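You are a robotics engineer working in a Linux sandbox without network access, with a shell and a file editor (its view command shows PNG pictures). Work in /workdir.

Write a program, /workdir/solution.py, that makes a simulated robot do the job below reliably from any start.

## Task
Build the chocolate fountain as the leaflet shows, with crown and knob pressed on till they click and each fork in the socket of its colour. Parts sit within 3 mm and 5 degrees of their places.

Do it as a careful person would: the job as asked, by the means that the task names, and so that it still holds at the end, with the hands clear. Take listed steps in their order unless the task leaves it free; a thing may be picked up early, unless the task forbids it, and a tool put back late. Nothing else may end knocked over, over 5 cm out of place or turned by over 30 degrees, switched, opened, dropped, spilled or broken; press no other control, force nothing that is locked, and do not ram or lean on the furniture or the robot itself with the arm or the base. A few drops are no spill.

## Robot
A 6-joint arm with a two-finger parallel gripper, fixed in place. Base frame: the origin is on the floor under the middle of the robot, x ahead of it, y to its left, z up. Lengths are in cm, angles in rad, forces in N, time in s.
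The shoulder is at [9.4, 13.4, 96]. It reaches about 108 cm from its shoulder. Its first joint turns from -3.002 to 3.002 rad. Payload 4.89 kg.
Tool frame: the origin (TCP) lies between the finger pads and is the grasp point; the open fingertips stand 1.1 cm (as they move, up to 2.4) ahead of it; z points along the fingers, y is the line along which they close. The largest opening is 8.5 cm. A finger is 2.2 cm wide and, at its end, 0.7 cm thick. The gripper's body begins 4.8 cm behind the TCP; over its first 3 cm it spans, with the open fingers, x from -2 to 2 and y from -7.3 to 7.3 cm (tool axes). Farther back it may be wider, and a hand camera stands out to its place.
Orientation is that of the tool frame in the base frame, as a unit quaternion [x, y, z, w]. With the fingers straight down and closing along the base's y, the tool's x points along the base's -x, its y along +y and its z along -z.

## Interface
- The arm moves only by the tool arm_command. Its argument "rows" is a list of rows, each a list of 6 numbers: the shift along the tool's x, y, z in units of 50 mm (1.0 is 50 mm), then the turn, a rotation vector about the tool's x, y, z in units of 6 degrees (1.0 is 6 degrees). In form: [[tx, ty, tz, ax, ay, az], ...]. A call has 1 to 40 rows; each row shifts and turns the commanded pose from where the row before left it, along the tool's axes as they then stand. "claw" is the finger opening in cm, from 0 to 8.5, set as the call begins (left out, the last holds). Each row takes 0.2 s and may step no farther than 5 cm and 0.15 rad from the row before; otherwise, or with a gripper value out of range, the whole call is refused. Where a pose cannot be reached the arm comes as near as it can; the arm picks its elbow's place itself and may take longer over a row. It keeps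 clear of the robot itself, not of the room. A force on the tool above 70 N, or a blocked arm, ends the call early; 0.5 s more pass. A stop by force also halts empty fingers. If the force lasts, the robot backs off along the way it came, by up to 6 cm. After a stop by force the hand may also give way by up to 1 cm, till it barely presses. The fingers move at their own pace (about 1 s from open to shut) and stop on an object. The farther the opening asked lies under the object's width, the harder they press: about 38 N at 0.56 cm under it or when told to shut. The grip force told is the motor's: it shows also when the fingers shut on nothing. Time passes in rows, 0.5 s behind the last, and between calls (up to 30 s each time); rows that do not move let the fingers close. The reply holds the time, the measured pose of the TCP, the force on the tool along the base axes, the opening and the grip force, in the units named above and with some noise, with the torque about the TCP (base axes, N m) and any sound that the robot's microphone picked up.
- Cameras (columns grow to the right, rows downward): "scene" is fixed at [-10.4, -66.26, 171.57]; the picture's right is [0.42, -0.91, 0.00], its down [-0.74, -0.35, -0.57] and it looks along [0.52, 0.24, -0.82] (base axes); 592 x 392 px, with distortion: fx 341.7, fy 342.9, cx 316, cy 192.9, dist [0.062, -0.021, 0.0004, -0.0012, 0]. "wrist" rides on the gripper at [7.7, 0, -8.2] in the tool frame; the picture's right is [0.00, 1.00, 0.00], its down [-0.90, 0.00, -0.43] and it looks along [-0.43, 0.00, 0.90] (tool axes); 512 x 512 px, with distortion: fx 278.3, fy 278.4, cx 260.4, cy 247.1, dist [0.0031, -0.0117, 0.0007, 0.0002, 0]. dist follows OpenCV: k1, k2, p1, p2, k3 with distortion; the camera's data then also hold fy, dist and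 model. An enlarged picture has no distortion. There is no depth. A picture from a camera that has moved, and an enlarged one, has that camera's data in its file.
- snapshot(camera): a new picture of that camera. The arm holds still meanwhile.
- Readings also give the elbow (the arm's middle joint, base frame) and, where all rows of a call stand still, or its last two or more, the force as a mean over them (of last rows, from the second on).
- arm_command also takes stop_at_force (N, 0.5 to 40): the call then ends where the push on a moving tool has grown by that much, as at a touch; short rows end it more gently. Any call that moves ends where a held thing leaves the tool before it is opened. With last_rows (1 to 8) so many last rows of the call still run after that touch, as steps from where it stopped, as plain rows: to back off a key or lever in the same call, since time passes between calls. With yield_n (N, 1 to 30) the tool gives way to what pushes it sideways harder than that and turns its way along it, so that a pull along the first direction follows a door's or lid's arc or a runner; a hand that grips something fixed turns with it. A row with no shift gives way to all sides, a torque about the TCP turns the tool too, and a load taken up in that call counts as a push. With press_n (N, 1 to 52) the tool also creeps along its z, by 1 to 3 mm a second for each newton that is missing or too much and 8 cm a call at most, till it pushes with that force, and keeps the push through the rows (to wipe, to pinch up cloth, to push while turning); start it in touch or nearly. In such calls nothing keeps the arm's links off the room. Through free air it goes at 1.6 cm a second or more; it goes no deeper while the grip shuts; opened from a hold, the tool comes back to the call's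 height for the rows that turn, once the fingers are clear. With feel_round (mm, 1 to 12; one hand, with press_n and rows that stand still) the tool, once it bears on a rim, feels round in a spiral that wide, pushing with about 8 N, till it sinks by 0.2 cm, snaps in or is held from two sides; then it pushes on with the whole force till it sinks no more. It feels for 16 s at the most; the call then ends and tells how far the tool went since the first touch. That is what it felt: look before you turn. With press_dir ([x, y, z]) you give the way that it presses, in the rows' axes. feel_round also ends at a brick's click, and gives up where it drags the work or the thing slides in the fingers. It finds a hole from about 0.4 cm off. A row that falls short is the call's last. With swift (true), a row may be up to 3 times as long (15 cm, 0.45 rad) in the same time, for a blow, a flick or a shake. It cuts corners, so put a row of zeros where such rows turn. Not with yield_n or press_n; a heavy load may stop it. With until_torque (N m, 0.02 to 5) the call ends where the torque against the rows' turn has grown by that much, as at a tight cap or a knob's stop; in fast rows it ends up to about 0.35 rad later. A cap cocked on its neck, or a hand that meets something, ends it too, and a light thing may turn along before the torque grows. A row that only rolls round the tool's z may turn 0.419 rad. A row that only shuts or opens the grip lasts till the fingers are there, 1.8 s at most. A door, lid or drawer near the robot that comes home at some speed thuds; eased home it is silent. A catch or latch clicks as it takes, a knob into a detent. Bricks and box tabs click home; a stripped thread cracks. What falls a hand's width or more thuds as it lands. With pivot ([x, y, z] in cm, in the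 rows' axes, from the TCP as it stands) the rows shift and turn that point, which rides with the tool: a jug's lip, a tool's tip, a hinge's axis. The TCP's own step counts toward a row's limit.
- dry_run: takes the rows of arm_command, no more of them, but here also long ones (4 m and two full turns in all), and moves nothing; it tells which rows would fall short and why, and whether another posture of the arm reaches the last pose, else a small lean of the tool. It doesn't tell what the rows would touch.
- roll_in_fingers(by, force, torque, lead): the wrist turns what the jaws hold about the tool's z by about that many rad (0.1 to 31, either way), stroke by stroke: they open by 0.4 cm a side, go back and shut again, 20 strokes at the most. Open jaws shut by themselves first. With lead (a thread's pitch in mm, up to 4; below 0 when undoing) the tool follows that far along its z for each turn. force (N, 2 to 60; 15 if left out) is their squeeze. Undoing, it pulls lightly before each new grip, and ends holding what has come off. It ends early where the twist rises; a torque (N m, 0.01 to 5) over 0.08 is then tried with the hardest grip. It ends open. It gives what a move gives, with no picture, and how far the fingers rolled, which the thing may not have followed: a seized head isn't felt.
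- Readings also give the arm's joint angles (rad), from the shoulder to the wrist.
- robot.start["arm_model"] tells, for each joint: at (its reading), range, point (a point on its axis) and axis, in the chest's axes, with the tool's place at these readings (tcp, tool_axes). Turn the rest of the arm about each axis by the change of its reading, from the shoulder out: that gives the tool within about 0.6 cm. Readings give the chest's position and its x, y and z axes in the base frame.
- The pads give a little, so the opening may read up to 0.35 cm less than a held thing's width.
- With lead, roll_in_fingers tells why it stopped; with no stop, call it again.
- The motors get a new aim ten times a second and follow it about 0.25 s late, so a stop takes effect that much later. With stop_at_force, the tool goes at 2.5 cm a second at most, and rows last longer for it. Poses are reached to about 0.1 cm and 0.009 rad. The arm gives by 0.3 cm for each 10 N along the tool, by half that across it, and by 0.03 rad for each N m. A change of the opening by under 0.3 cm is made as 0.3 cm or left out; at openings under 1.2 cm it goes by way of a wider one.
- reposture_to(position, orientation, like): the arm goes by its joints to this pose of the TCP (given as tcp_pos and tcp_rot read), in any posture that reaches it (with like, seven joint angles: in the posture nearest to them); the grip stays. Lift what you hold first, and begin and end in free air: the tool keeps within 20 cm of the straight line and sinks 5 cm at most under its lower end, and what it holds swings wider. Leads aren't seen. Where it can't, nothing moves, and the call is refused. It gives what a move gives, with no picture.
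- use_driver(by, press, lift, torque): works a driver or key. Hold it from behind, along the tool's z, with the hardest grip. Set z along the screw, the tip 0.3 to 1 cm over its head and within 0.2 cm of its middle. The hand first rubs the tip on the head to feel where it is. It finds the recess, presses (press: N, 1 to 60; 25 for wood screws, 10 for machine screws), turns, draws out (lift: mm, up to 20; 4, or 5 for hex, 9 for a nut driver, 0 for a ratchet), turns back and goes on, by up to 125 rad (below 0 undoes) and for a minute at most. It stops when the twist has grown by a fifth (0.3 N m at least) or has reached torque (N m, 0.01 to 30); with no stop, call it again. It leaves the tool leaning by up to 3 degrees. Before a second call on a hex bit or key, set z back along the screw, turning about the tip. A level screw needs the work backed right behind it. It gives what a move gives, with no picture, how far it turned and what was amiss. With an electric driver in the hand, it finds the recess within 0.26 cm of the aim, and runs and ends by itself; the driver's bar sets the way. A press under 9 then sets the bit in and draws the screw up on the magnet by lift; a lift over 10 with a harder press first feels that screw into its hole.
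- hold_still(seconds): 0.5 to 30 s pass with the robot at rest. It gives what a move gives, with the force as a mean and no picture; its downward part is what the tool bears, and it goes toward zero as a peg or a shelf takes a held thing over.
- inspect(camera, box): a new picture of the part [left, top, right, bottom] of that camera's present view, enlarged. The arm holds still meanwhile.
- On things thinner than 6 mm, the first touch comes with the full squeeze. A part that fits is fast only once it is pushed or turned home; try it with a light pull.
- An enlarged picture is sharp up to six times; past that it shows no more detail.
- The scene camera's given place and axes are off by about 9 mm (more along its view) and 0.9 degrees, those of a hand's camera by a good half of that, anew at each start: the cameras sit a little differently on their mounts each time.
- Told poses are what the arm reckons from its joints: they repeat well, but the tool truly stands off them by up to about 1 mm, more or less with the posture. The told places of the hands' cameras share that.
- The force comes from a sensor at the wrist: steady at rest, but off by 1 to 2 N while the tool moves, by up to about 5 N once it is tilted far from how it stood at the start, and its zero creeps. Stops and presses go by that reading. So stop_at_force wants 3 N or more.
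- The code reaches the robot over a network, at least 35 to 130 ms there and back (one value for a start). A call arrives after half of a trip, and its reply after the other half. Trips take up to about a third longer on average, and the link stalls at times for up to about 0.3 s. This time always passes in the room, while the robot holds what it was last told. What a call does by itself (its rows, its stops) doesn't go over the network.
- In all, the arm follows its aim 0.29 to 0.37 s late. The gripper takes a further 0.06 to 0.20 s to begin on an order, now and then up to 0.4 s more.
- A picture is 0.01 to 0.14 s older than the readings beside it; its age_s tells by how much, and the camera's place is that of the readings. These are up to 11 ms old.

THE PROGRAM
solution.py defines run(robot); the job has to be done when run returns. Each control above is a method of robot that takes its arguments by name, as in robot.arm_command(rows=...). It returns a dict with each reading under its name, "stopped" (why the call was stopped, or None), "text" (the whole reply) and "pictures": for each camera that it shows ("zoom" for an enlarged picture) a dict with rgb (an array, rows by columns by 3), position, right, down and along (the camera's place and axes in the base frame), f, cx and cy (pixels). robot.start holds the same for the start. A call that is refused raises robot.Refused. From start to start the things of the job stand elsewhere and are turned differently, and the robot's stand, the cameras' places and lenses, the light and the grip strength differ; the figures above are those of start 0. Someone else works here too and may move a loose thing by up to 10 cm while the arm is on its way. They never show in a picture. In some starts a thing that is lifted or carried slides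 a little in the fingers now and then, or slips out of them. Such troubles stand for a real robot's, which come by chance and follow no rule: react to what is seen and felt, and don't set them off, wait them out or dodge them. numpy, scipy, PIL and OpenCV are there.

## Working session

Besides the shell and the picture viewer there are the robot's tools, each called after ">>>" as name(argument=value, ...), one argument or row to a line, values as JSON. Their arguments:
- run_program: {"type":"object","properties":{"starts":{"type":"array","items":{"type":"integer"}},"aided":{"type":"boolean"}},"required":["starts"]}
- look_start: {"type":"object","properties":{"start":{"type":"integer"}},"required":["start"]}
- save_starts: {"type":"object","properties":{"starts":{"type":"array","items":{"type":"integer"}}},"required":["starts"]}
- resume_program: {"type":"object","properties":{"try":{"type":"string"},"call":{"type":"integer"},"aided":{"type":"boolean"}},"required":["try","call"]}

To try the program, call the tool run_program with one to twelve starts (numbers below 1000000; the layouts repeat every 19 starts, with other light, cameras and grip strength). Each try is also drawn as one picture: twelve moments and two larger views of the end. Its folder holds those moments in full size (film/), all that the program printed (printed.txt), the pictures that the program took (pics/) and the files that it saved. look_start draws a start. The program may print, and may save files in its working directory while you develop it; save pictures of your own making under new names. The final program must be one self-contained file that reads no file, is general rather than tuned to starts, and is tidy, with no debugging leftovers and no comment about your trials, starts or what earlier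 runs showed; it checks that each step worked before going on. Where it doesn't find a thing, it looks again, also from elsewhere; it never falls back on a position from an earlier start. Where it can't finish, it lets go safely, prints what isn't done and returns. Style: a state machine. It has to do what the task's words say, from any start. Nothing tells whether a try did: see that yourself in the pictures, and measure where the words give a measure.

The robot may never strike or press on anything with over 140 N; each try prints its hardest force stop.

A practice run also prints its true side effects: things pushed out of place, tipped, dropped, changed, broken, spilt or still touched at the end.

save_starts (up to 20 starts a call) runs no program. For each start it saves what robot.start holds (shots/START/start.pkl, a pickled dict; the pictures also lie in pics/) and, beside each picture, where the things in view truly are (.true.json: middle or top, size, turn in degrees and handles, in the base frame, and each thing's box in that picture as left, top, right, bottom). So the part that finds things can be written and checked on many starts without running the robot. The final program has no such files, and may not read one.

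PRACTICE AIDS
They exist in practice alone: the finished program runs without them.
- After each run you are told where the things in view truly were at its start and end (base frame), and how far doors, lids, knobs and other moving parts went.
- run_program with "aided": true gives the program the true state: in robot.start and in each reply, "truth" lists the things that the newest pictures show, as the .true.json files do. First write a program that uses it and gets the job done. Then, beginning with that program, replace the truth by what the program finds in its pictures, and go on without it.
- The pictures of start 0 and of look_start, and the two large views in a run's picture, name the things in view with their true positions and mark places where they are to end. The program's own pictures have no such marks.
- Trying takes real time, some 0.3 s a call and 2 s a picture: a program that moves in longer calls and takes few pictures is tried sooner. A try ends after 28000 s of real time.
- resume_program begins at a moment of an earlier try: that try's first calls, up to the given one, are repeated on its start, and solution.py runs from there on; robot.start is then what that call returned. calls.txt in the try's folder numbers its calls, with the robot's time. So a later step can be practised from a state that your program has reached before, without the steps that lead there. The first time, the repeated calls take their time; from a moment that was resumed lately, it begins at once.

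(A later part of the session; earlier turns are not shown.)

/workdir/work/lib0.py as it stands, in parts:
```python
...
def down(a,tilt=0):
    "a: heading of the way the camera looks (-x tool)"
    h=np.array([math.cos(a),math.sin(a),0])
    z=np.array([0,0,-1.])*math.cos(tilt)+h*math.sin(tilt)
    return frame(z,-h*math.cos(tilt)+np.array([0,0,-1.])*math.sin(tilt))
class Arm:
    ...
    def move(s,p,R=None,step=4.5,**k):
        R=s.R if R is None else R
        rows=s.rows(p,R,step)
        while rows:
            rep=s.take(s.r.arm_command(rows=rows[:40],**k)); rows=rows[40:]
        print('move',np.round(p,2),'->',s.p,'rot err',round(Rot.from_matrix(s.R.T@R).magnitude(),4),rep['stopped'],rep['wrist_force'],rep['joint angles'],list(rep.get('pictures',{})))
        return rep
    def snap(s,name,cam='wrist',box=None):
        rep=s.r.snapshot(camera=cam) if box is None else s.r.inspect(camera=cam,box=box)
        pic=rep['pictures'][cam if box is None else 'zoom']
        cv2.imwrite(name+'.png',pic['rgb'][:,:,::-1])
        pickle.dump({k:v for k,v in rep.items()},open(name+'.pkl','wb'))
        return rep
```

```bash
cd /workdir/runs/003_start1; ls -R . | head -60; cat calls.txt; head -c 600 printed.txt
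```

```text
.:
a.pkl
a.png
calls.txt
film
film.png
leaf.pkl
leaf.png
leaf0.pkl
leaf0.png
leaf1.pkl
leaf1.png
leaf2.pkl
leaf2.png
leaf3.pkl
leaf3.png
pics
printed.txt
sc.pkl
sc.png
solution.py

./film:
00_0s.png
01_0s.png
02_0s.png
03_0s.png
04_0s.png
05_0s.png
06_5s.png
07_5s.png
08_5s.png
09_5s.png
10_5s.png
11_5s.png

./pics:
000_scene.json
000_scene.png
000_wrist.json
000_wrist.png
002_wrist.json
002_wrist.png
004_wrist.json
004_wrist.png
005_zoom.json
005_zoom.png
006_zoom.json
006_zoom.png
007_zoom.json
007_zoom.png
008_zoom.json
008_zoom.png
009_zoom.json
009_zoom.png
1 2.1 s arm_command
2 2.2 s snapshot
3 3.8 s arm_command
4 4.0 s snapshot
5 4.1 s inspect
6 4.3 s inspect
7 4.5 s inspect
8 4.6 s inspect
9 4.8 s inspect
[{'name': 'fountain base', 'centre': [50.0, -42.8, 77.5], 'size': [22.0, 20.6, 7.0], 'yaw': 135.0, 'tilt': 0, 'foot_top_z': [74.0, 81.0]}, {'name': 'fountain basin', 'centre': [70.3, -30.1, 75.7], 'size': [15.8, 15.8, 3.4], 'yaw': -146.0, 'tilt': 0, 'foot_top_z': [74.0, 77.4]}, {'name': 'auger', 'centre': [35.4, -52.6, 81.0], 'size': [2.2, 2.2, 12.8], 'yaw': -118.0, 'tilt': 0, 'foot_top_z': [74.6, 87.4]}, {'name': 'fountain column', 'centre': [33.3, -37.4, 81.1], 'size': [4.6, 4.6, 14.2], 'yaw': 40.0, 'tilt': 0, 'foot_top_z': [74.0, 88.2]}, {'name': 'large tier', 'centre': [40.9, -71.8, 75.2],
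```

View /workdir/runs/003_start1/leaf.png

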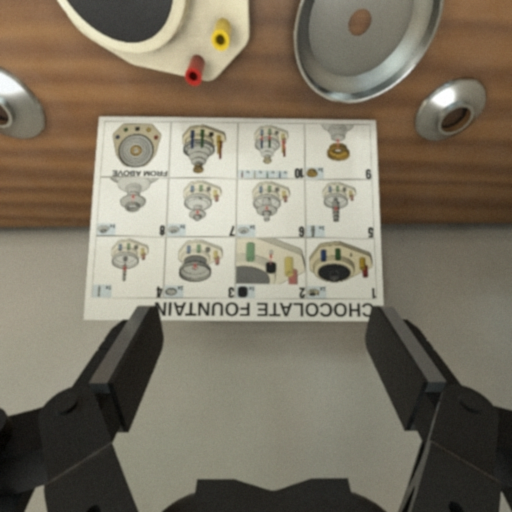

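View /workdir/runs/003_start1/a.png

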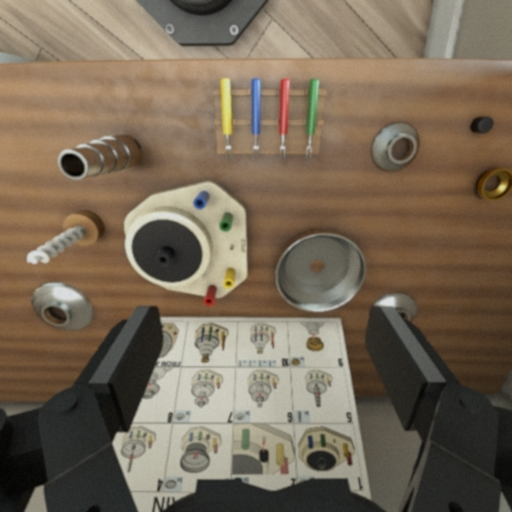

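```bash
cd /workdir; cat work/lib0.py > solution.py; cat >> solution.py <<'E'
def run(robot):
    A=Arm(robot)
    A.move([50,-25,112],down(-0.8))
    A.move([62,-38,112],down(-0.8,0.5))
    xs=[380,305,236,166,90]; ys=[300,236,178,118]
    k=0
    for r in range(3):
        for c in range(4):
            cx=(xs[c]+xs[c+1])/2; cy=(ys[r]+ys[r+1])/2
            A.snap(f'p{k:02d}',box=[int(cx-42),int(cy-42),int(cx+42),int(cy+42)]); k+=1
E
```

```text
(no output)
```

>>> run_program(
  starts=[1],
)

```text
start 1: the program ran to its end; ended at 6 s after 14 calls; force stops 0; side effects: none; picture: runs/004_start1/film.png
truly, at the start (base frame, cm): fountain base middle [50.0, -42.8, 77.5], turned 135.0 degrees; fountain basin middle [70.3, -30.1, 75.7], turned -146.0 degrees; auger middle [35.4, -52.6, 81.0], turned -118.0 degrees; fountain column middle [33.3, -37.4, 81.1], turned 40.0 degrees; large tier middle [40.9, -71.8, 75.2], turned 33.0 degrees; medium tier middle [89.8, -26.2, 75.2], turned 46.0 degrees; small tier middle [62.9, -7.7, 75.2], turned -120.0 degrees; green dipping fork middle [50.5, -14.7, 76.0], turned -136.0 degrees; red dipping fork middle [47.6, -17.5, 76.0], turned -136.0 degrees; blue dipping fork middle [44.7, -20.3, 76.0], turned -136.0 degrees; yellow dipping fork middle [41.8, -23.2, 76.0], turned -136.0 degrees; fountain crown middle [78.7, 0.3, 75.1], turned -165.0 degrees; speed knob middle [69.3, 3.3, 74.9], turned -68.0 degrees; fork rest middle [46.3, -19.1, 74.9], turned -136.0 degrees
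truly, at the end (base frame, cm): fountain base middle [50.0, -42.8, 77.5], turned 135.0 degrees; fountain basin middle [70.3, -30.1, 75.7], turned -146.0 degrees; auger middle [35.4, -52.6, 81.0], turned -118.0 degrees; fountain column middle [33.3, -37.4, 81.1], turned 40.0 degrees; large tier middle [40.9, -71.8, 75.2], turned 33.0 degrees; medium tier middle [89.8, -26.2, 75.2], turned 46.0 degrees; small tier middle [62.9, -7.7, 75.2], turned -120.0 degrees; green dipping fork middle [50.5, -14.7, 76.0], turned -136.0 degrees; red dipping fork middle [47.6, -17.5, 76.0], turned -136.0 degrees; blue dipping fork middle [44.7, -20.3, 76.0], turned -136.0 degrees; yellow dipping fork middle [41.8, -23.2, 76.0], turned -136.0 degrees; fountain crown middle [78.7, 0.3, 75.1], turned -165.0 degrees; speed knob middle [69.3, 3.3, 74.9], turned -68.0 degrees; leaflet middle [74.3, -56.1, 87.3], turned -136.0 degrees
move [ 50 -25 112] -> [ 49.95 -25.04 112.04] rot err 0.0046 None [0.3, -0.4, 0.1] [-0.787, -0.007, 0.0, 1.635, 1.625, 1.567, 0.014] []
move [ 62 -38 112] -> [ 62.1  -38.   111.96] rot err 0.0062 None [0.8, -1.1, -1.0] [-0.791, 0.19, 0.0, 1.62, 2.306, 1.58, 0.009] []
```

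```bash
cd /workdir; python3 - <<'E'
import cv2,numpy as np
ims=[cv2.rotate(cv2.imread(f'runs/004_start1/p{k:02d}.png'),cv2.ROTATE_180) for k in range(12)]
cv2.imwrite('work/leaflet.png',np.vstack([np.hstack(ims[i:i+4]) for i in range(0,12,4)]))
E
```

```text
(no output)
```

View /workdir/work/leaflet.png

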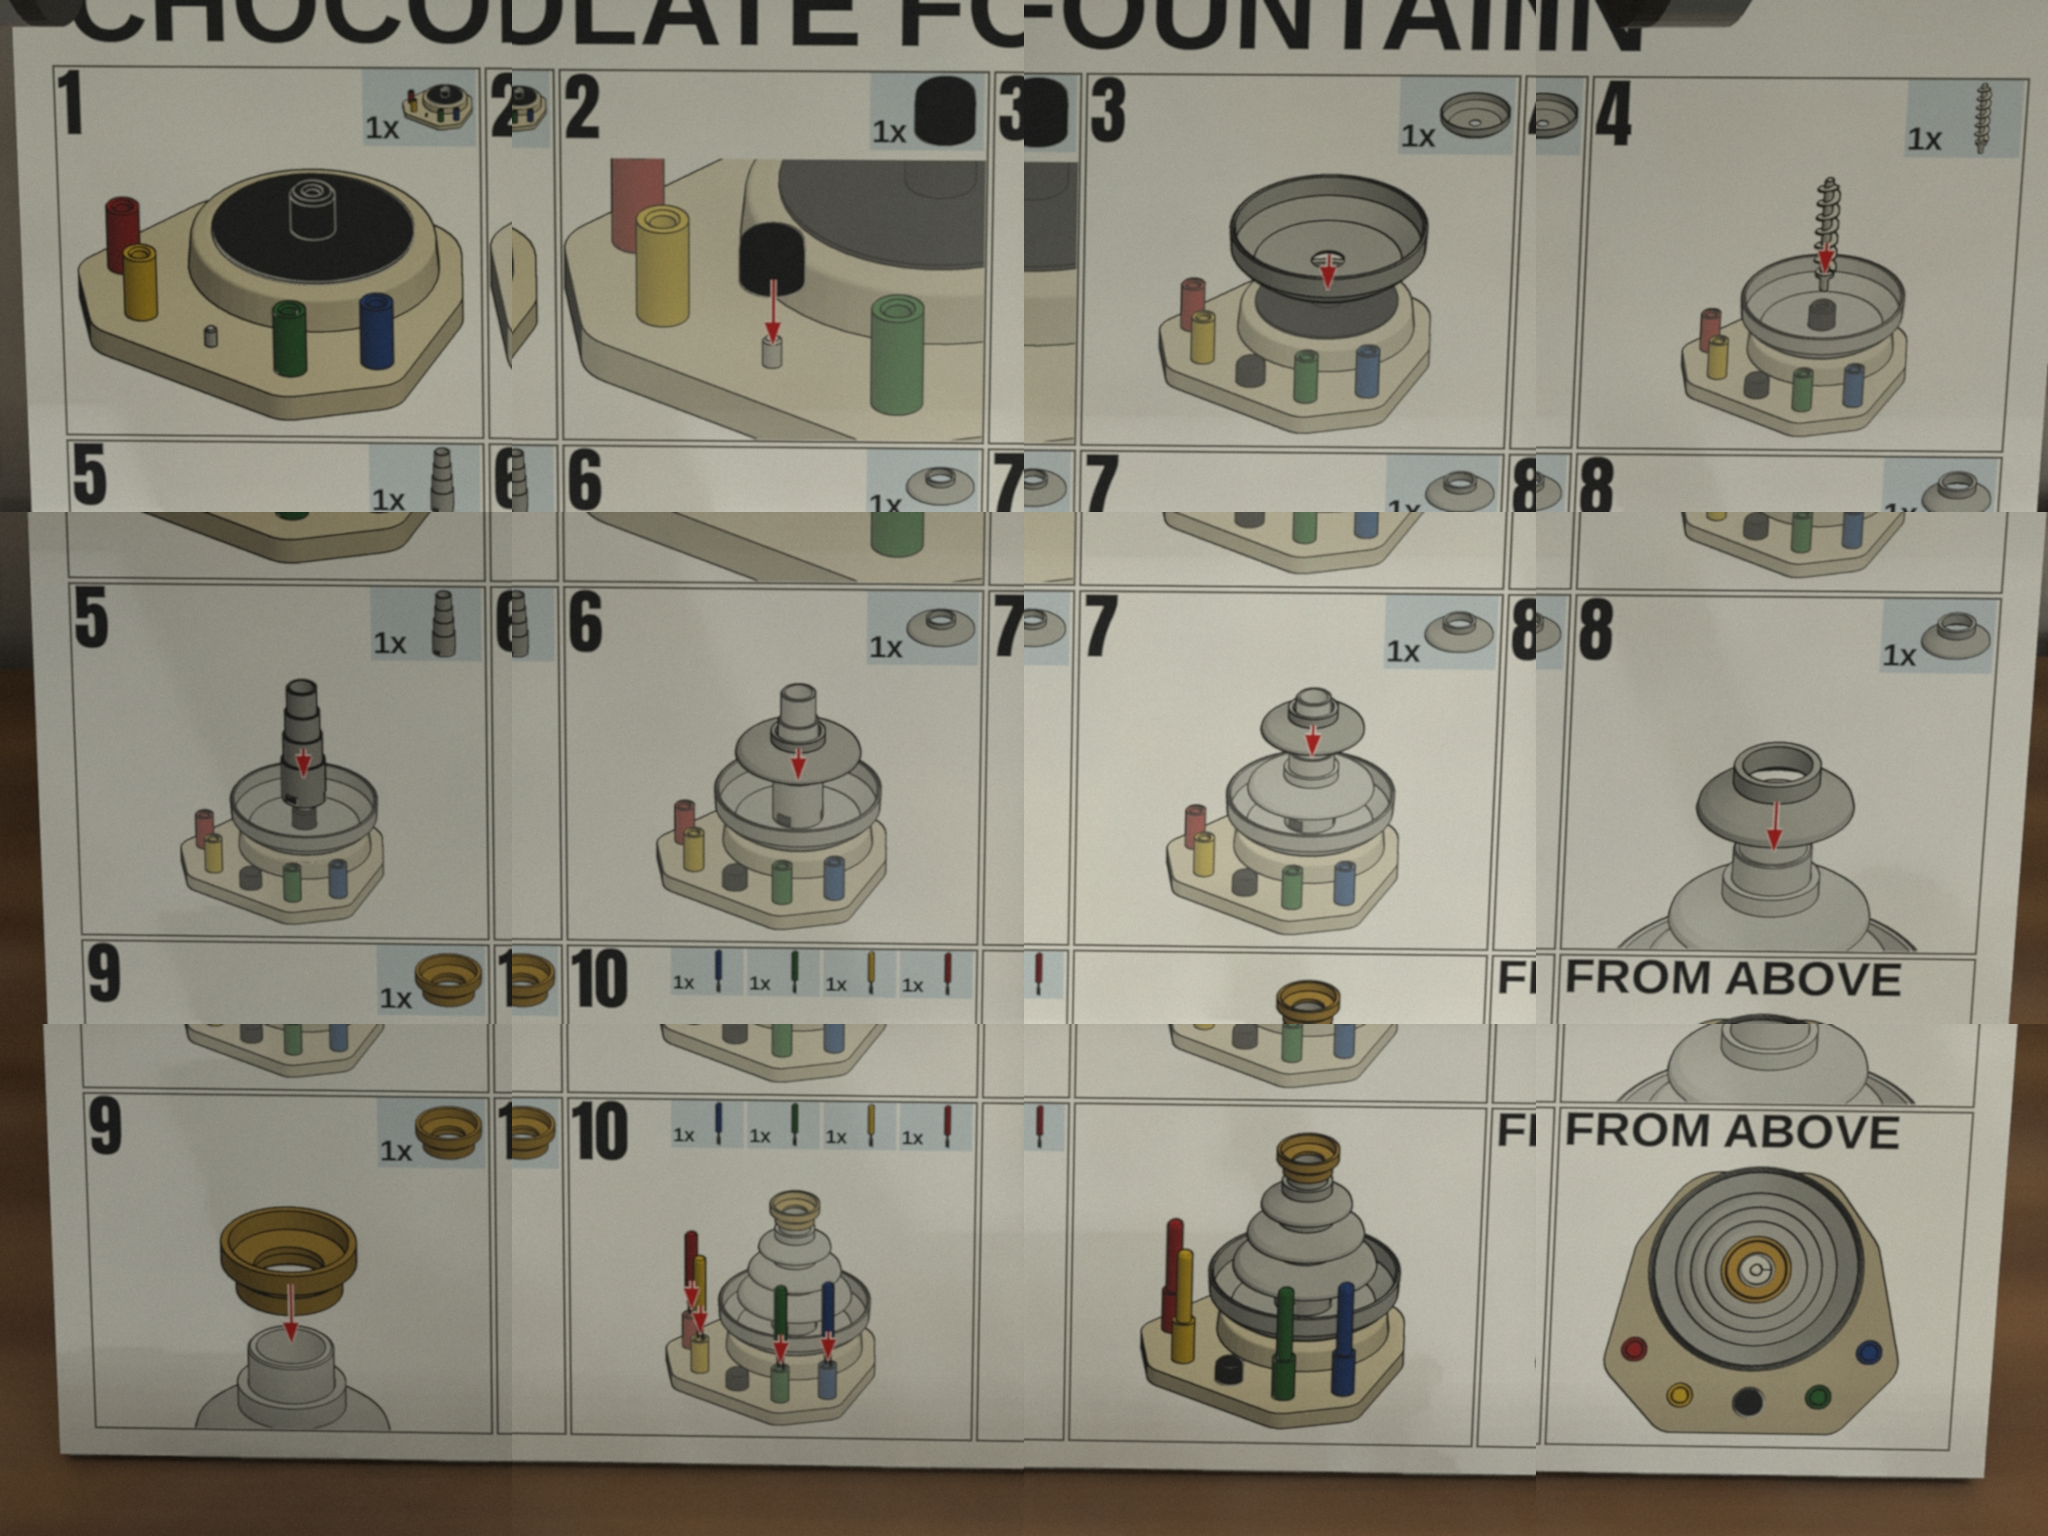

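```bash
cd /workdir; cat >> work/lib0.py <<'E'
CAM_P=np.array([7.7,0,-8.2]); _a=math.atan2(0.43,0.903)
CAM_R=np.column_stack([[0,1,0],[-math.cos(_a),0,-math.sin(_a)],[-math.sin(_a),0,math.cos(_a)]])
def view(target,heading,tilt,dist):
    R=down(heading,tilt); along=R@CAM_R[:,2]
    c=np.asarray(target,float)-along*dist
    return c-R@CAM_P,R
def proj(pic,P):
    d=np.asarray(P,float)-pic['position']
    z=d@pic['along']
    return np.array([pic['cx']+pic['f']*(d@pic['right'])/z,pic['cy']+pic['f']*(d@pic['down'])/z]),z
def zoom(A,name,P,rad):
    pic=A.snap(name+'_w')['pictures']['wrist']
    uv,z=proj(pic,P); h=max(43,rad*pic['f']/z)
    b=[int(max(0,uv[0]-h)),int(max(0,uv[1]-h)),int(min(511,uv[0]+h)),int(min(511,uv[1]+h))]
    return A.snap(name,box=b)
E
cat work/lib0.py > solution.py; cat >> solution.py <<'E'
def run(robot):
    A=Arm(robot)
    T={t['name']:t for t in robot.start['truth']}
    A.move([50,-25,112],down(-0.8))
    for n,t in T.items():
        if 'dipping' in n and 'red' not in n: continue
        c=np.array(t['centre']); rad=max(t['size'])*0.62
        key=n.replace('fountain ','').replace(' ','')
        for k,(hd,tl,dist) in enumerate([(-0.8,-0.44,30),(-0.8,0.5,36),(0.3,0.3,36)]):
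            p,R=view(c,hd,tl,dist+(6 if t['size'][2]>11 else 0))
            A.move(p,R)
            zoom(A,f'{key}{k}',c,rad)
E
```

```text
(no output)
```

>>> run_program(
  starts=[1],
  aided=true,
)

```text
start 1: the program ran to its end; ended at 98 s after 100 calls; force stops 0; side effects: none; picture: runs/005_start1/film.png
truly, at the start (base frame, cm): fountain base middle [50.0, -42.8, 77.5], turned 135.0 degrees; fountain basin middle [70.3, -30.1, 75.7], turned -146.0 degrees; auger middle [35.4, -52.6, 81.0], turned -118.0 degrees; fountain column middle [33.3, -37.4, 81.1], turned 40.0 degrees; large tier middle [40.9, -71.8, 75.2], turned 33.0 degrees; medium tier middle [89.8, -26.2, 75.2], turned 46.0 degrees; small tier middle [62.9, -7.7, 75.2], turned -120.0 degrees; green dipping fork middle [50.5, -14.7, 76.0], turned -136.0 degrees; red dipping fork middle [47.6, -17.5, 76.0], turned -136.0 degrees; blue dipping fork middle [44.7, -20.3, 76.0], turned -136.0 degrees; yellow dipping fork middle [41.8, -23.2, 76.0], turned -136.0 degrees; fountain crown middle [78.7, 0.3, 75.1], turned -165.0 degrees; speed knob middle [69.3, 3.3, 74.9], turned -68.0 degrees; fork rest middle [46.3, -19.1, 74.9], turned -136.0 degrees
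truly, at the end (base frame, cm): fountain base middle [50.0, -42.8, 77.5], turned 135.0 degrees; fountain basin middle [70.3, -30.1, 75.7], turned -146.0 degrees; auger middle [35.4, -52.6, 81.0], turned -118.0 degrees; fountain column middle [33.3, -37.4, 81.1], turned 40.0 degrees; large tier middle [40.9, -71.8, 75.2], turned 33.0 degrees; medium tier middle [89.8, -26.2, 75.2], turned 46.0 degrees; small tier middle [62.9, -7.7, 75.2], turned -120.0 degrees; green dipping fork middle [50.5, -14.7, 76.0], turned -136.0 degrees; red dipping fork middle [47.6, -17.5, 76.0], turned -136.0 degrees; blue dipping fork middle [44.7, -20.3, 76.0], turned -136.0 degrees; yellow dipping fork middle [41.8, -23.2, 76.0], turned -136.0 degrees; fountain crown middle [78.7, 0.3, 75.1], turned -165.0 degrees; speed knob middle [69.3, 3.3, 74.9], turned -68.0 degrees; fork rest middle [46.3, -19.1, 74.9], turned -136.0 degrees; auger stand middle [35.4, -52.6, 75.2], turned -118.0 degrees
] -> [ 77.81 -39.01  94.9 ] rot err 0.2889 None [0.7, 0.3, 0.3] [-0.674, 1.225, 0.0, 0.073, 1.011, 1.532, -0.127] []
move [ 76.93 -12.95  92.8 ] -> [ 76.97 -12.91  92.84] rot err 0.0043 None [0.9, -1.6, -1.0] [-0.286, 0.517, 0.0, 1.686, 2.642, 1.81, 0.461] []
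move [ 75.84 -30.52  96.12] -> [ 75.8  -30.61  96.1 ] rot err 0.0074 None [0.6, -0.1, -0.5] [-0.672, 0.578, 0.0, 1.363, 2.115, 1.316, -0.951] []
move [ 65.23 -10.1   94.5 ] -> [65.24 -9.98 94.4 ] rot err 0.0102 None [0.4, 0.8, 0.4] [-0.449, 0.518, 0.0, 1.377, 1.482, 1.433, 0.325] []
move [50.03  5.55 92.8 ] -> [50.07  5.56 92.96] rot err 0.0088 None [1.0, -1.4, -1.2] [0.009, -0.023, 0.0, 2.382, 2.724, 1.918, 0.747] []
move [ 48.94 -12.02  96.12] -> [ 48.88 -11.99  96.06] rot err 0.0051 None [1.1, -0.2, -0.4] [-0.726, -0.166, 0.0, 2.279, 2.269, 1.316, -1.005] []
move [ 49.93 -19.9   95.3 ] -> [ 50.   -19.9   95.35] rot err 0.0058 None [0.4, 0.6, 0.3] [-0.723, 0.269, 0.0, 1.707, 1.539, 1.539, 0.077] []
move [34.73 -4.25 93.6 ] -> [34.68 -4.32 93.53] rot err 0.0126 None [0.8, -1.3, -1.4] [-0.504, -0.703, 0.0, 2.766, 2.555, 1.709, 0.26] []
move [ 33.64 -21.82  96.92] -> [ 33.69 -21.84  96.81] rot err 0.0077 None [1.0, 0.4, -0.7] [-1.286, -0.419, 0.0, 2.375, 1.944, 1.276, -1.588] []
move [81.03 -2.1  94.4 ] -> [81.02 -2.05 94.32] rot err 0.0049 None [0.2, 0.4, 1.3] [-0.276, 0.902, 0.0, 0.728, 1.241, 1.361, 0.482] []
move [65.83 13.55 92.7 ] -> [65.88 13.5  92.64] rot err 0.0062 None [1.0, -1.0, -0.7] [0.159, 0.356, 0.0, 1.904, 2.562, 1.976, 0.902] []
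move [64.74 -4.02 96.02] -> [64.83 -4.01 96.05] rot err 0.0056 None [1.2, -0.2, -0.5] [-0.377, 0.183, 0.0, 1.951, 2.368, 1.381, -0.656] []
move [71.63  0.9  94.2 ] -> [71.59  1.   94.23] rot err 0.009 None [0.4, 0.7, 0.6] [-0.271, 0.621, 0.0, 1.225, 1.466, 1.36, 0.487] []
move [56.43 16.55 92.5 ] -> [56.4  16.56 92.63] rot err 0.0036 None [0.9, -1.0, -1.4] [0.253, 0.202, 0.0, 2.107, 2.571, 1.997, 0.997] []
move [55.34 -1.02 95.82] -> [55.37 -0.99 95.84] rot err 0.0037 None [1.2, -0.7, -0.5] [-0.394, -0.042, 0.0, 2.203, 2.393, 1.377, -0.67] []
move [ 48.63 -21.5   94.2 ] -> [ 48.63 -21.51  94.21] rot err 0.0063 None [0.7, 0.7, 0.5] [-0.757, 0.272, 0.0, 1.735, 1.569, 1.559, 0.04] []
move [33.43 -5.85 92.5 ] -> [34.12 -6.64 92.63] rot err 0.047 None [0.9, -0.7, -1.2] [-0.665, -0.726, 0.0, 2.766, 2.491, 1.623, 0.124] []
move [ 32.34 -23.42  95.82] -> [ 32.39 -23.41  95.8 ] rot err 0.0057 None [0.7, -0.2, -0.9] [-1.344, -0.398, 0.0, 2.389, 1.967, 1.274, -1.651] []
```

```bash
cd /workdir; cat > work/tile.py <<'E'
import sys,cv2,numpy as np
out,cols,size=sys.argv[1],int(sys.argv[2]),int(sys.argv[3])
ims=[]
for f in sys.argv[4:]:
    im=cv2.imread(f); h,w=im.shape[:2]; s=size/max(h,w)
    im=cv2.resize(im,(int(w*s),int(h*s)),interpolation=cv2.INTER_AREA)
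    c=np.zeros((size,size,3),np.uint8); c[:im.shape[0],:im.shape[1]]=im
    cv2.putText(c,'/'.join(f.split('/')[-3:] if 'pics' in f else f.split('/')[-2:])[:-4],(3,14),0,0.42,(0,255,255),1)
    ims.append(c)
while len(ims)%cols: ims.append(ims[0]*0)
cv2.imwrite(out,np.vstack([np.hstack(ims[i:i+cols]) for i in range(0,len(ims),cols)]))
E
R=runs/005_start1; python3 work/tile.py work/t1.png 3 512 $R/base{0,1,2}.png $R/basin{0,1,2}.png $R/auger{0,1,2}.png;  python3 work/tile.py work/t2.png 3 512 $R/column{0,1,2}.png $R/largetier{0,1,2}.png $R/smalltier{0,1,2}.png; python3 work/tile.py work/t3.png 3 512 $R/crown{0,1,2}.png $R/speedknob{0,1,2}.png $R/reddippingfork{0,1,2}.png
```

```text
(no output)
```

View /workdir/work/t1.png

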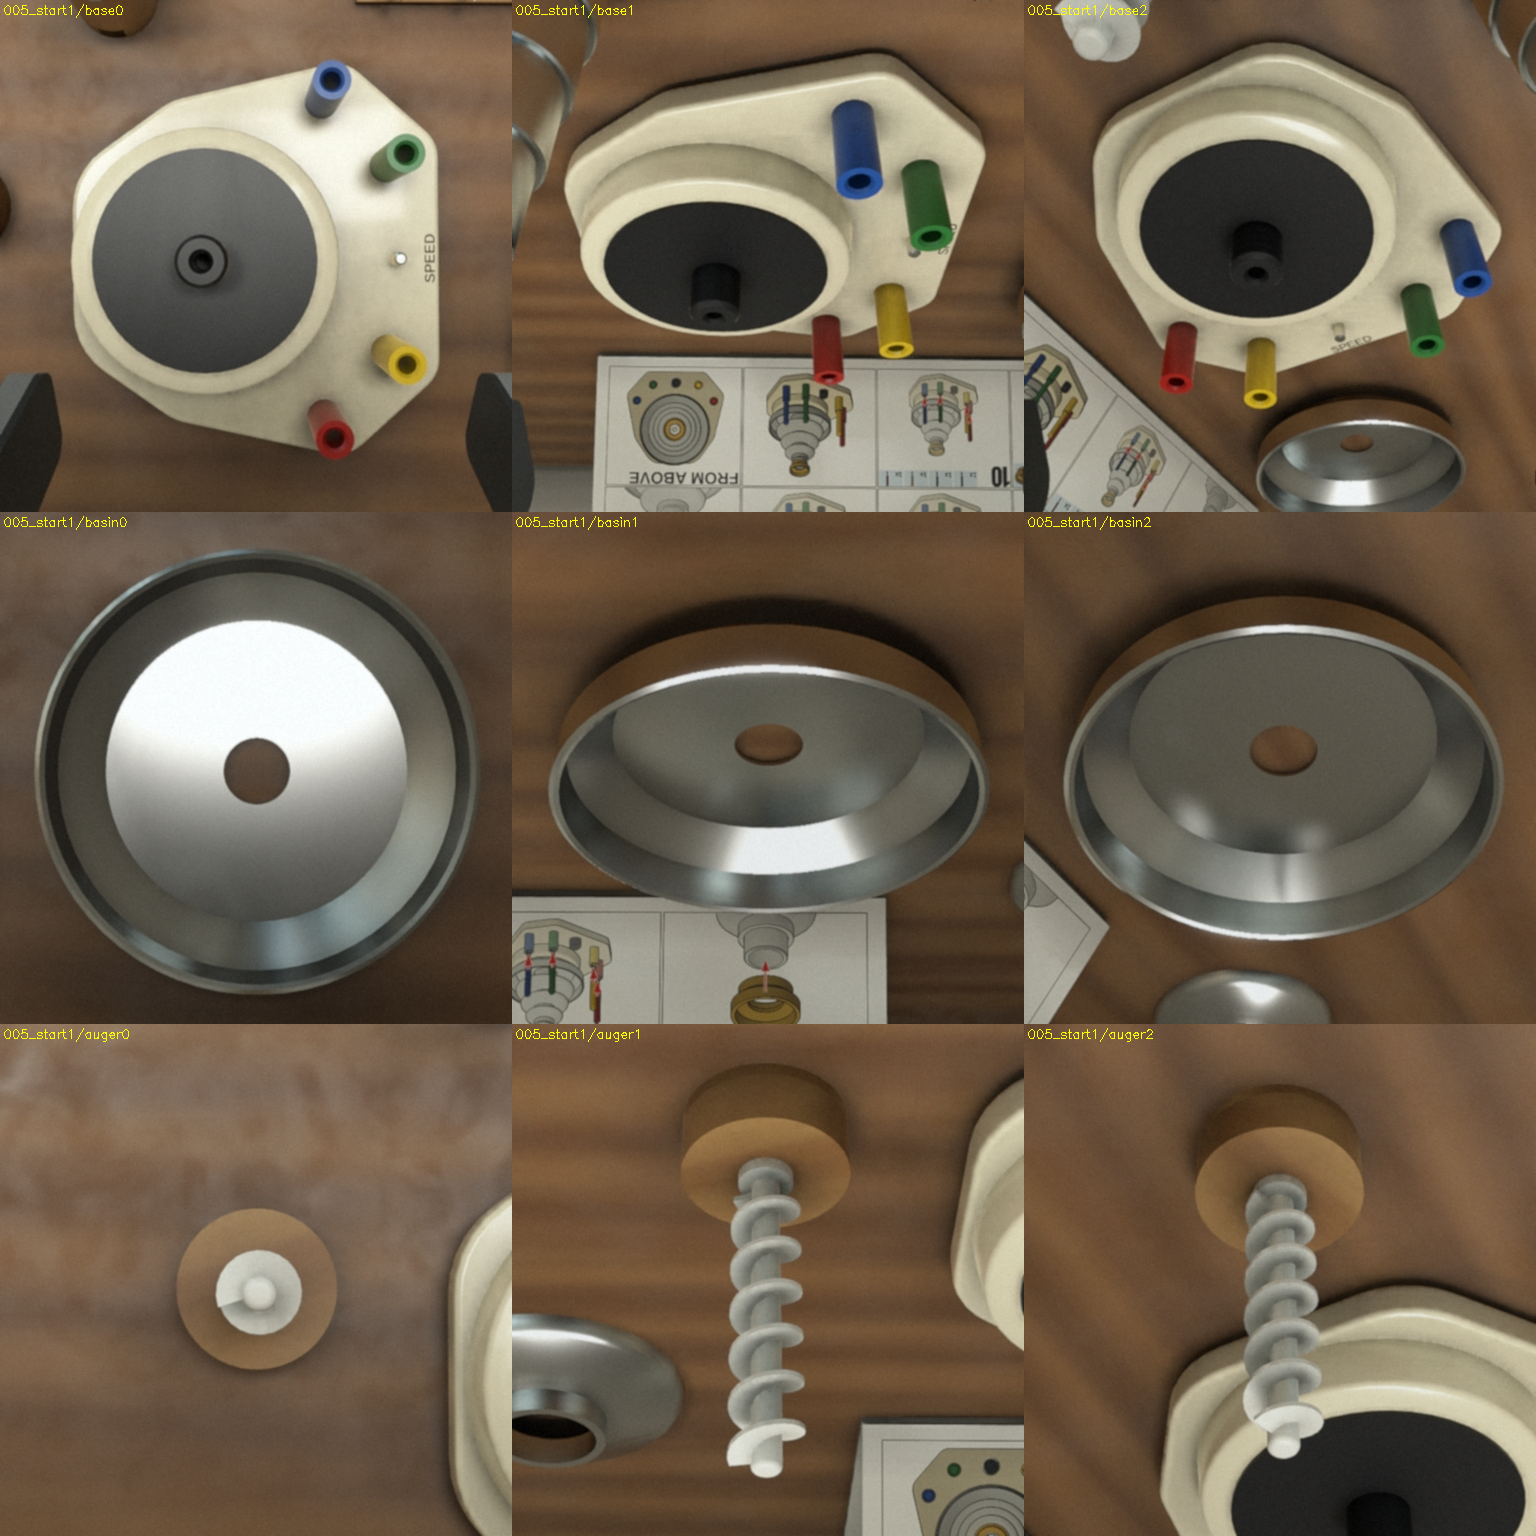

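View /workdir/work/t2.png

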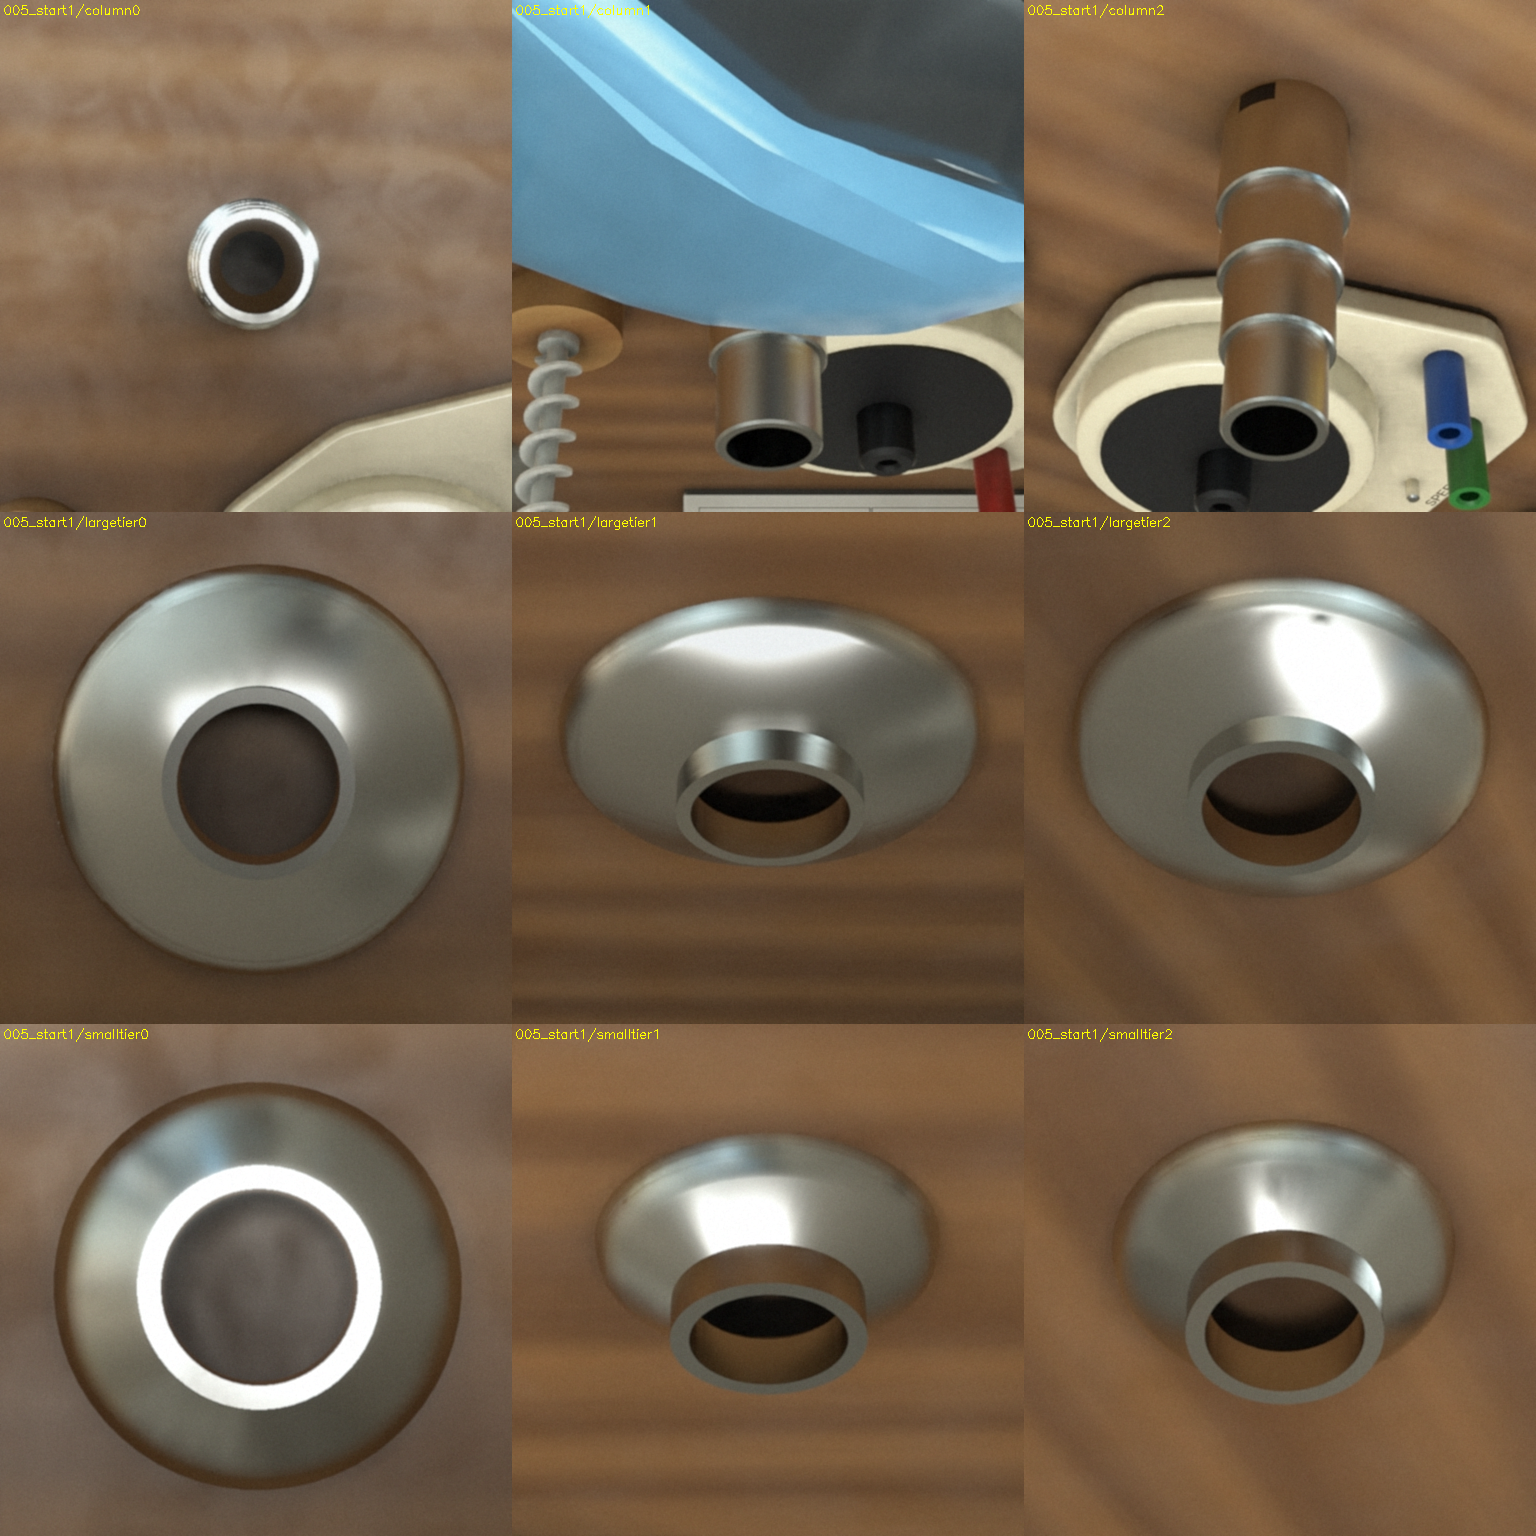

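View /workdir/work/t3.png

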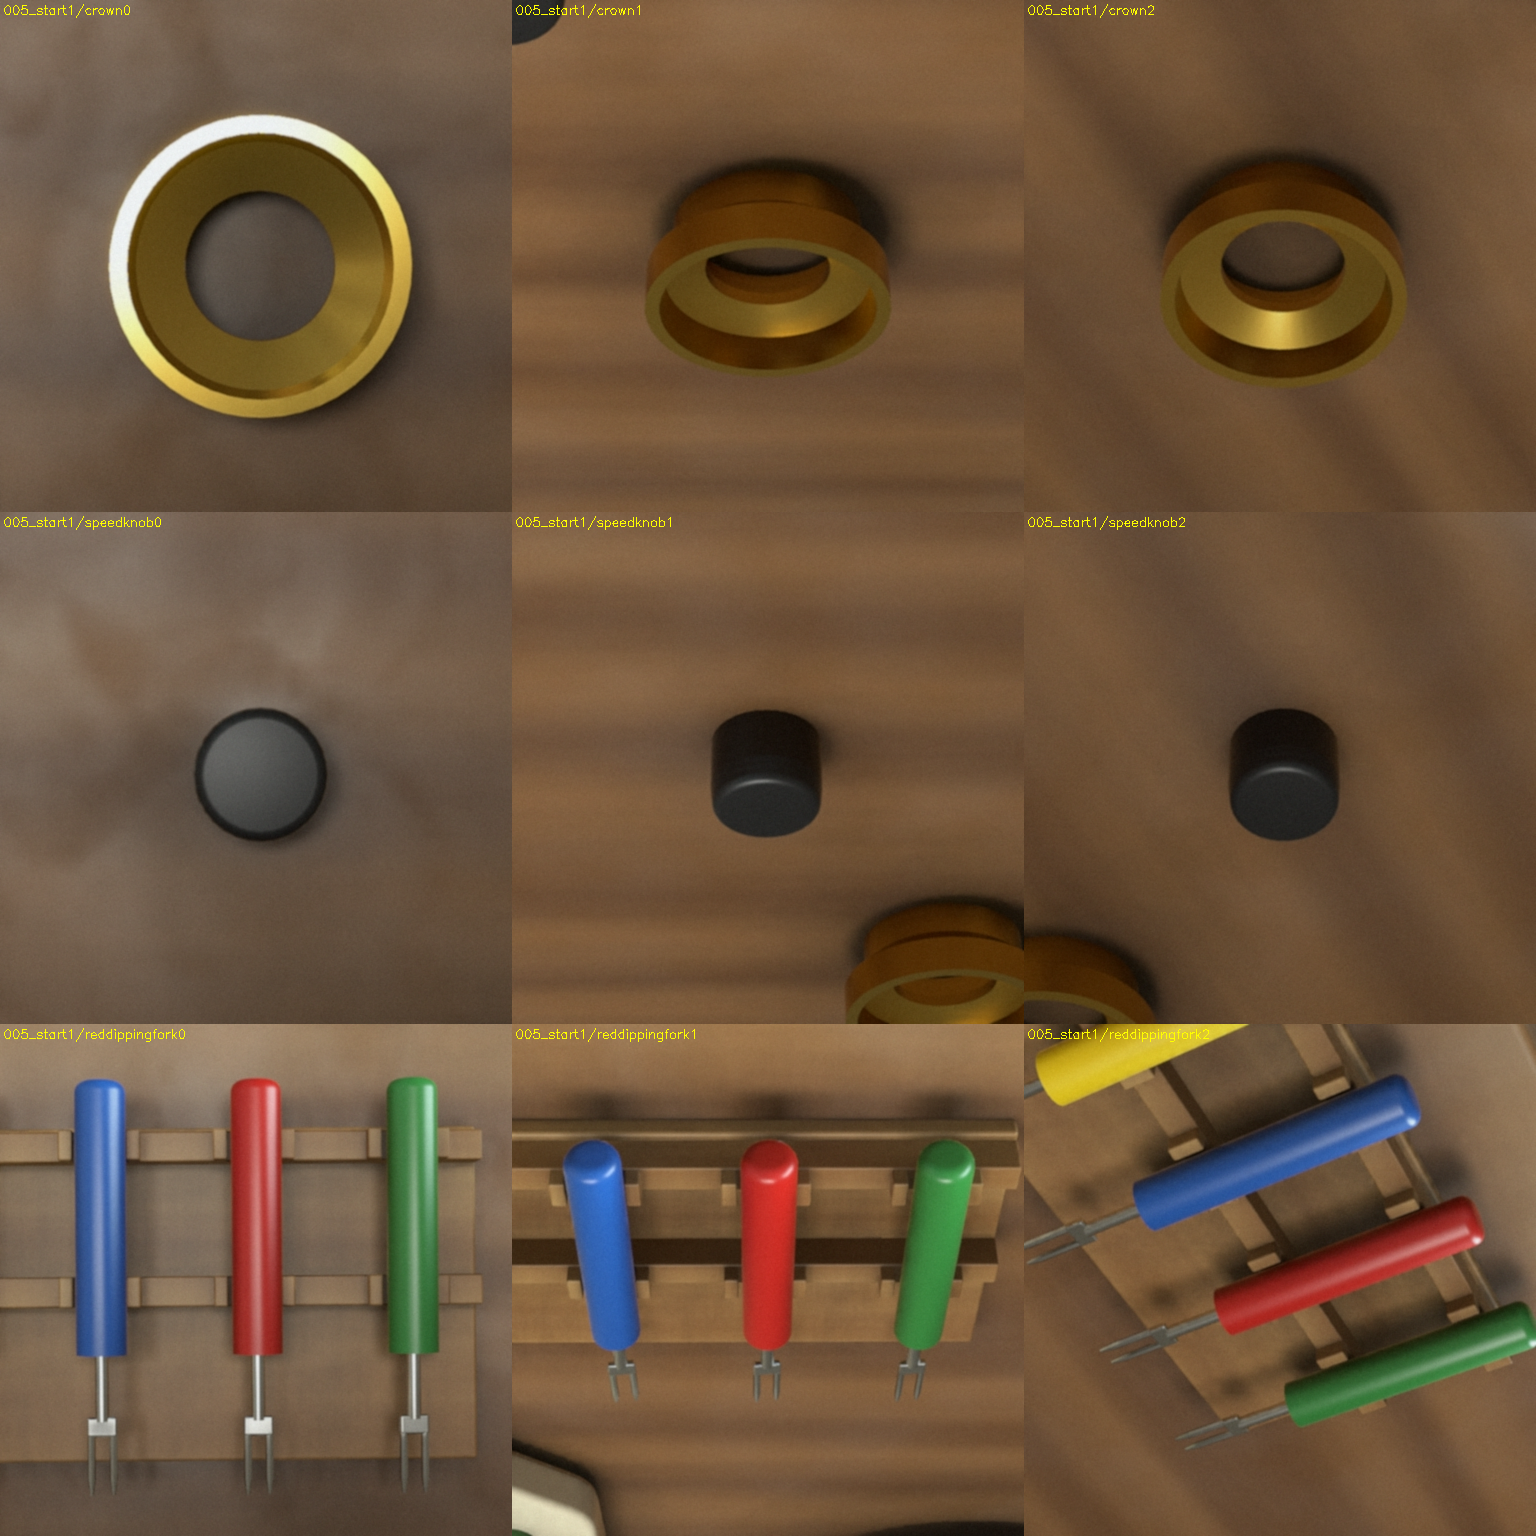

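```bash
cd /workdir; cat > work/cal0.py <<'E'
import pickle,glob,numpy as np,cv2,itertools,sys
from scipy.optimize import least_squares
from scipy.spatial.transform import Rotation as Rot
fs=sorted(glob.glob('runs/005_start1/*_w.pkl'))
P=[pickle.load(open(f,'rb'))['pictures']['wrist'] for f in fs]
print({k:v for k,v in P[0].items() if k!='rgb'})
sift=cv2.SIFT_create(contrastThreshold=0.02)
F=[]
for p in P:
    g=cv2.cvtColor(p['rgb'],cv2.COLOR_RGB2GRAY); m=np.full(g.shape,255,np.uint8); m[300:,:175]=0; m[300:,355:]=0; m[470:]=0
    k,d=sift.detectAndCompute(g,m); uv=np.array([a.pt for a in k])-0.25
    K=np.array([[p['f'],0,p['cx']],[0,p['fy'],p['cy']],[0,0,1]])
    n=cv2.undistortPoints(uv[:,None],K,np.array(p['dist']))[:,0]
    F.append((np.c_[n,np.ones(len(n))],d))
Rs=np.array([np.column_stack([p['right'],p['down'],p['along']]) for p in P]); Ts=np.array([p['position'] for p in P])
I=[];J=[];A=[];B=[]
bf=cv2.BFMatcher()
for i,j in itertools.combinations(range(len(P)),2):
    if np.linalg.norm(Ts[i]-Ts[j])<5: continue
    for m,n in bf.knnMatch(F[i][1],F[j][1],k=2):
        if m.distance<0.7*n.distance:
            I.append(i);J.append(j);A.append(F[i][0][m.queryIdx]);B.append(F[j][0][m.trainIdx])
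I,J,A,B=map(np.array,(I,J,A,B)); print(len(I))
def res(x,full=False):
    dR=Rot.from_rotvec(x[3:6]).as_matrix(); R=Rs@dR; T=Ts+Rs@x[:3]
    if len(x)>6: T=T+x[6:].reshape(-1,3)
    a=np.einsum('nij,nj->ni',R[I],A); b=np.einsum('nij,nj->ni',R[J],B); t=T[J]-T[I]
    e=np.einsum('ni,ni->n',np.cross(a,b),t)
    r=278*e/np.sqrt((np.cross(t,a)**2).sum(1)+(np.cross(t,b)**2).sum(1))
    return np.r_[r,x[6:]/0.05*0.3] 
x=np.zeros(6)
for sc in (3,1,0.3):
    x=least_squares(res,x,loss='cauchy',f_scale=sc).x; r=res(x); print(np.round(x[:3],3),np.round(np.degrees(x[3:]),3),np.median(abs(r)),(abs(r)<1).mean())
x2=least_squares(res,np.r_[x,np.zeros(3*len(P))],loss='cauchy',f_scale=0.3).x; r=res(x2)[:len(I)]
print(np.round(x2[:3],3),np.round(np.degrees(x2[3:6]),3),np.median(abs(r)),(abs(r)<1).mean())
for f,d in zip(fs,x2[6:].reshape(-1,3)): print(f.split('/')[-1],np.round(d,3),end='; ')
np.save('work/he1.npy',x2[:6])
for s in range(5):
    p=pickle.load(open(f'shots/{s}/start.pkl','rb'))['pictures']['wrist']; print(p['f'],p['fy'],p['cx'],p['cy'],p['dist'])
E
python3 work/cal0.py
```

```text
{'position': array([ 35.21, -52.3 , 116.93]), 'right': array([ 0.717 ,  0.697 , -0.0053]), 'down': array([ 0.6971, -0.717 ,  0.0095]), 'along': array([ 0.0028, -0.0106, -0.9999]), 'f': 278.3, 'cx': 260.4, 'cy': 247.1, 'fy': 278.4, 'dist': array([ 0.0031, -0.0117,  0.0007,  0.0002,  0.    ]), 'model': 'radial', 'age_s': 0.126}
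11198
[-0.339 -0.141  0.167] [ 0.055  0.695 -0.044] 0.9461079728097683 0.5048222896945883
[-0.346 -0.177  0.224] [ 0.034  0.716 -0.044] 0.9337669057876046 0.5050008930166101
[-0.354 -0.184  0.23 ] [ 0.031  0.731 -0.041] 0.9351333414803091 0.5048222896945883
[-0.352 -0.125  0.22 ] [ 0.105  0.758 -0.071] 0.8413125317356558 0.5107161993213074
auger0_w.pkl [ 0.047 -0.075 -0.185]; auger1_w.pkl [ 0.026 -0.093  0.066]; auger2_w.pkl [ 0.035 -0.008 -0.027]; base0_w.pkl [ 0.002 -0.016 -0.003]; base1_w.pkl [ 0.01  -0.013 -0.009]; base2_w.pkl [ 0.038 -0.024 -0.032]; basin0_w.pkl [-0.008  0.036 -0.018]; basin1_w.pkl [-0.014  0.043 -0.034]; basin2_w.pkl [0.006 0.001 0.003]; column0_w.pkl [-0.038 -0.086 -0.047]; column1_w.pkl [-0.082 -0.336  0.089]; column2_w.pkl [ 0.017 -0.023 -0.008]; crown0_w.pkl [ 0.019 -0.05   0.121]; crown1_w.pkl [-0.171  0.094 -0.009]; crown2_w.pkl [-0.107  0.001  0.062]; forkrest0_w.pkl [0.002 0.059 0.055]; forkrest1_w.pkl [ 0.021  0.015 -0.006]; forkrest2_w.pkl [0.015 0.016 0.02 ]; largetier0_w.pkl [-0.002  0.004 -0.005]; largetier1_w.pkl [ 0.024 -0.057 -0.11 ]; largetier2_w.pkl [-0.015  0.015 -0.098]; mediumtier0_w.pkl [-0.002 -0.008  0.033]; mediumtier1_w.pkl [-0.007  0.009 -0.003]; mediumtier2_w.pkl [-0.035 -0.     0.001]; reddippingfork0_w.pkl [-0.001  0.015 -0.007]; reddippingfork1_w.pkl [ 0.049 -0.015  0.066]; reddippingfork2_w.pkl [ 0.07  -0.055 -0.067]; smalltier0_w.pkl [-0.087 -0.173 -0.314]; smalltier1_w.pkl [-0.024  0.054 -0.051]; smalltier2_w.pkl [-0.021  0.105  0.043]; speedknob0_w.pkl [0.002 0.071 0.087]; speedknob1_w.pkl [-0.178  0.005  0.015]; speedknob2_w.pkl [-0.073  0.119  0.043]; 278.3 278.4 260.4 247.1 [ 0.0031 -0.0117  0.0007  0.0002  0.    ]
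278.3 278.4 260.4 247.1 [ 0.0031 -0.0117  0.0007  0.0002  0.    ]
278.3 278.4 260.4 247.1 [ 0.0031 -0.0117  0.0007  0.0002  0.    ]
278.3 278.4 260.4 247.1 [ 0.0031 -0.0117  0.0007  0.0002  0.    ]
278.3 278.4 260.4 247.1 [ 0.0031 -0.0117  0.0007  0.0002  0.    ]
```

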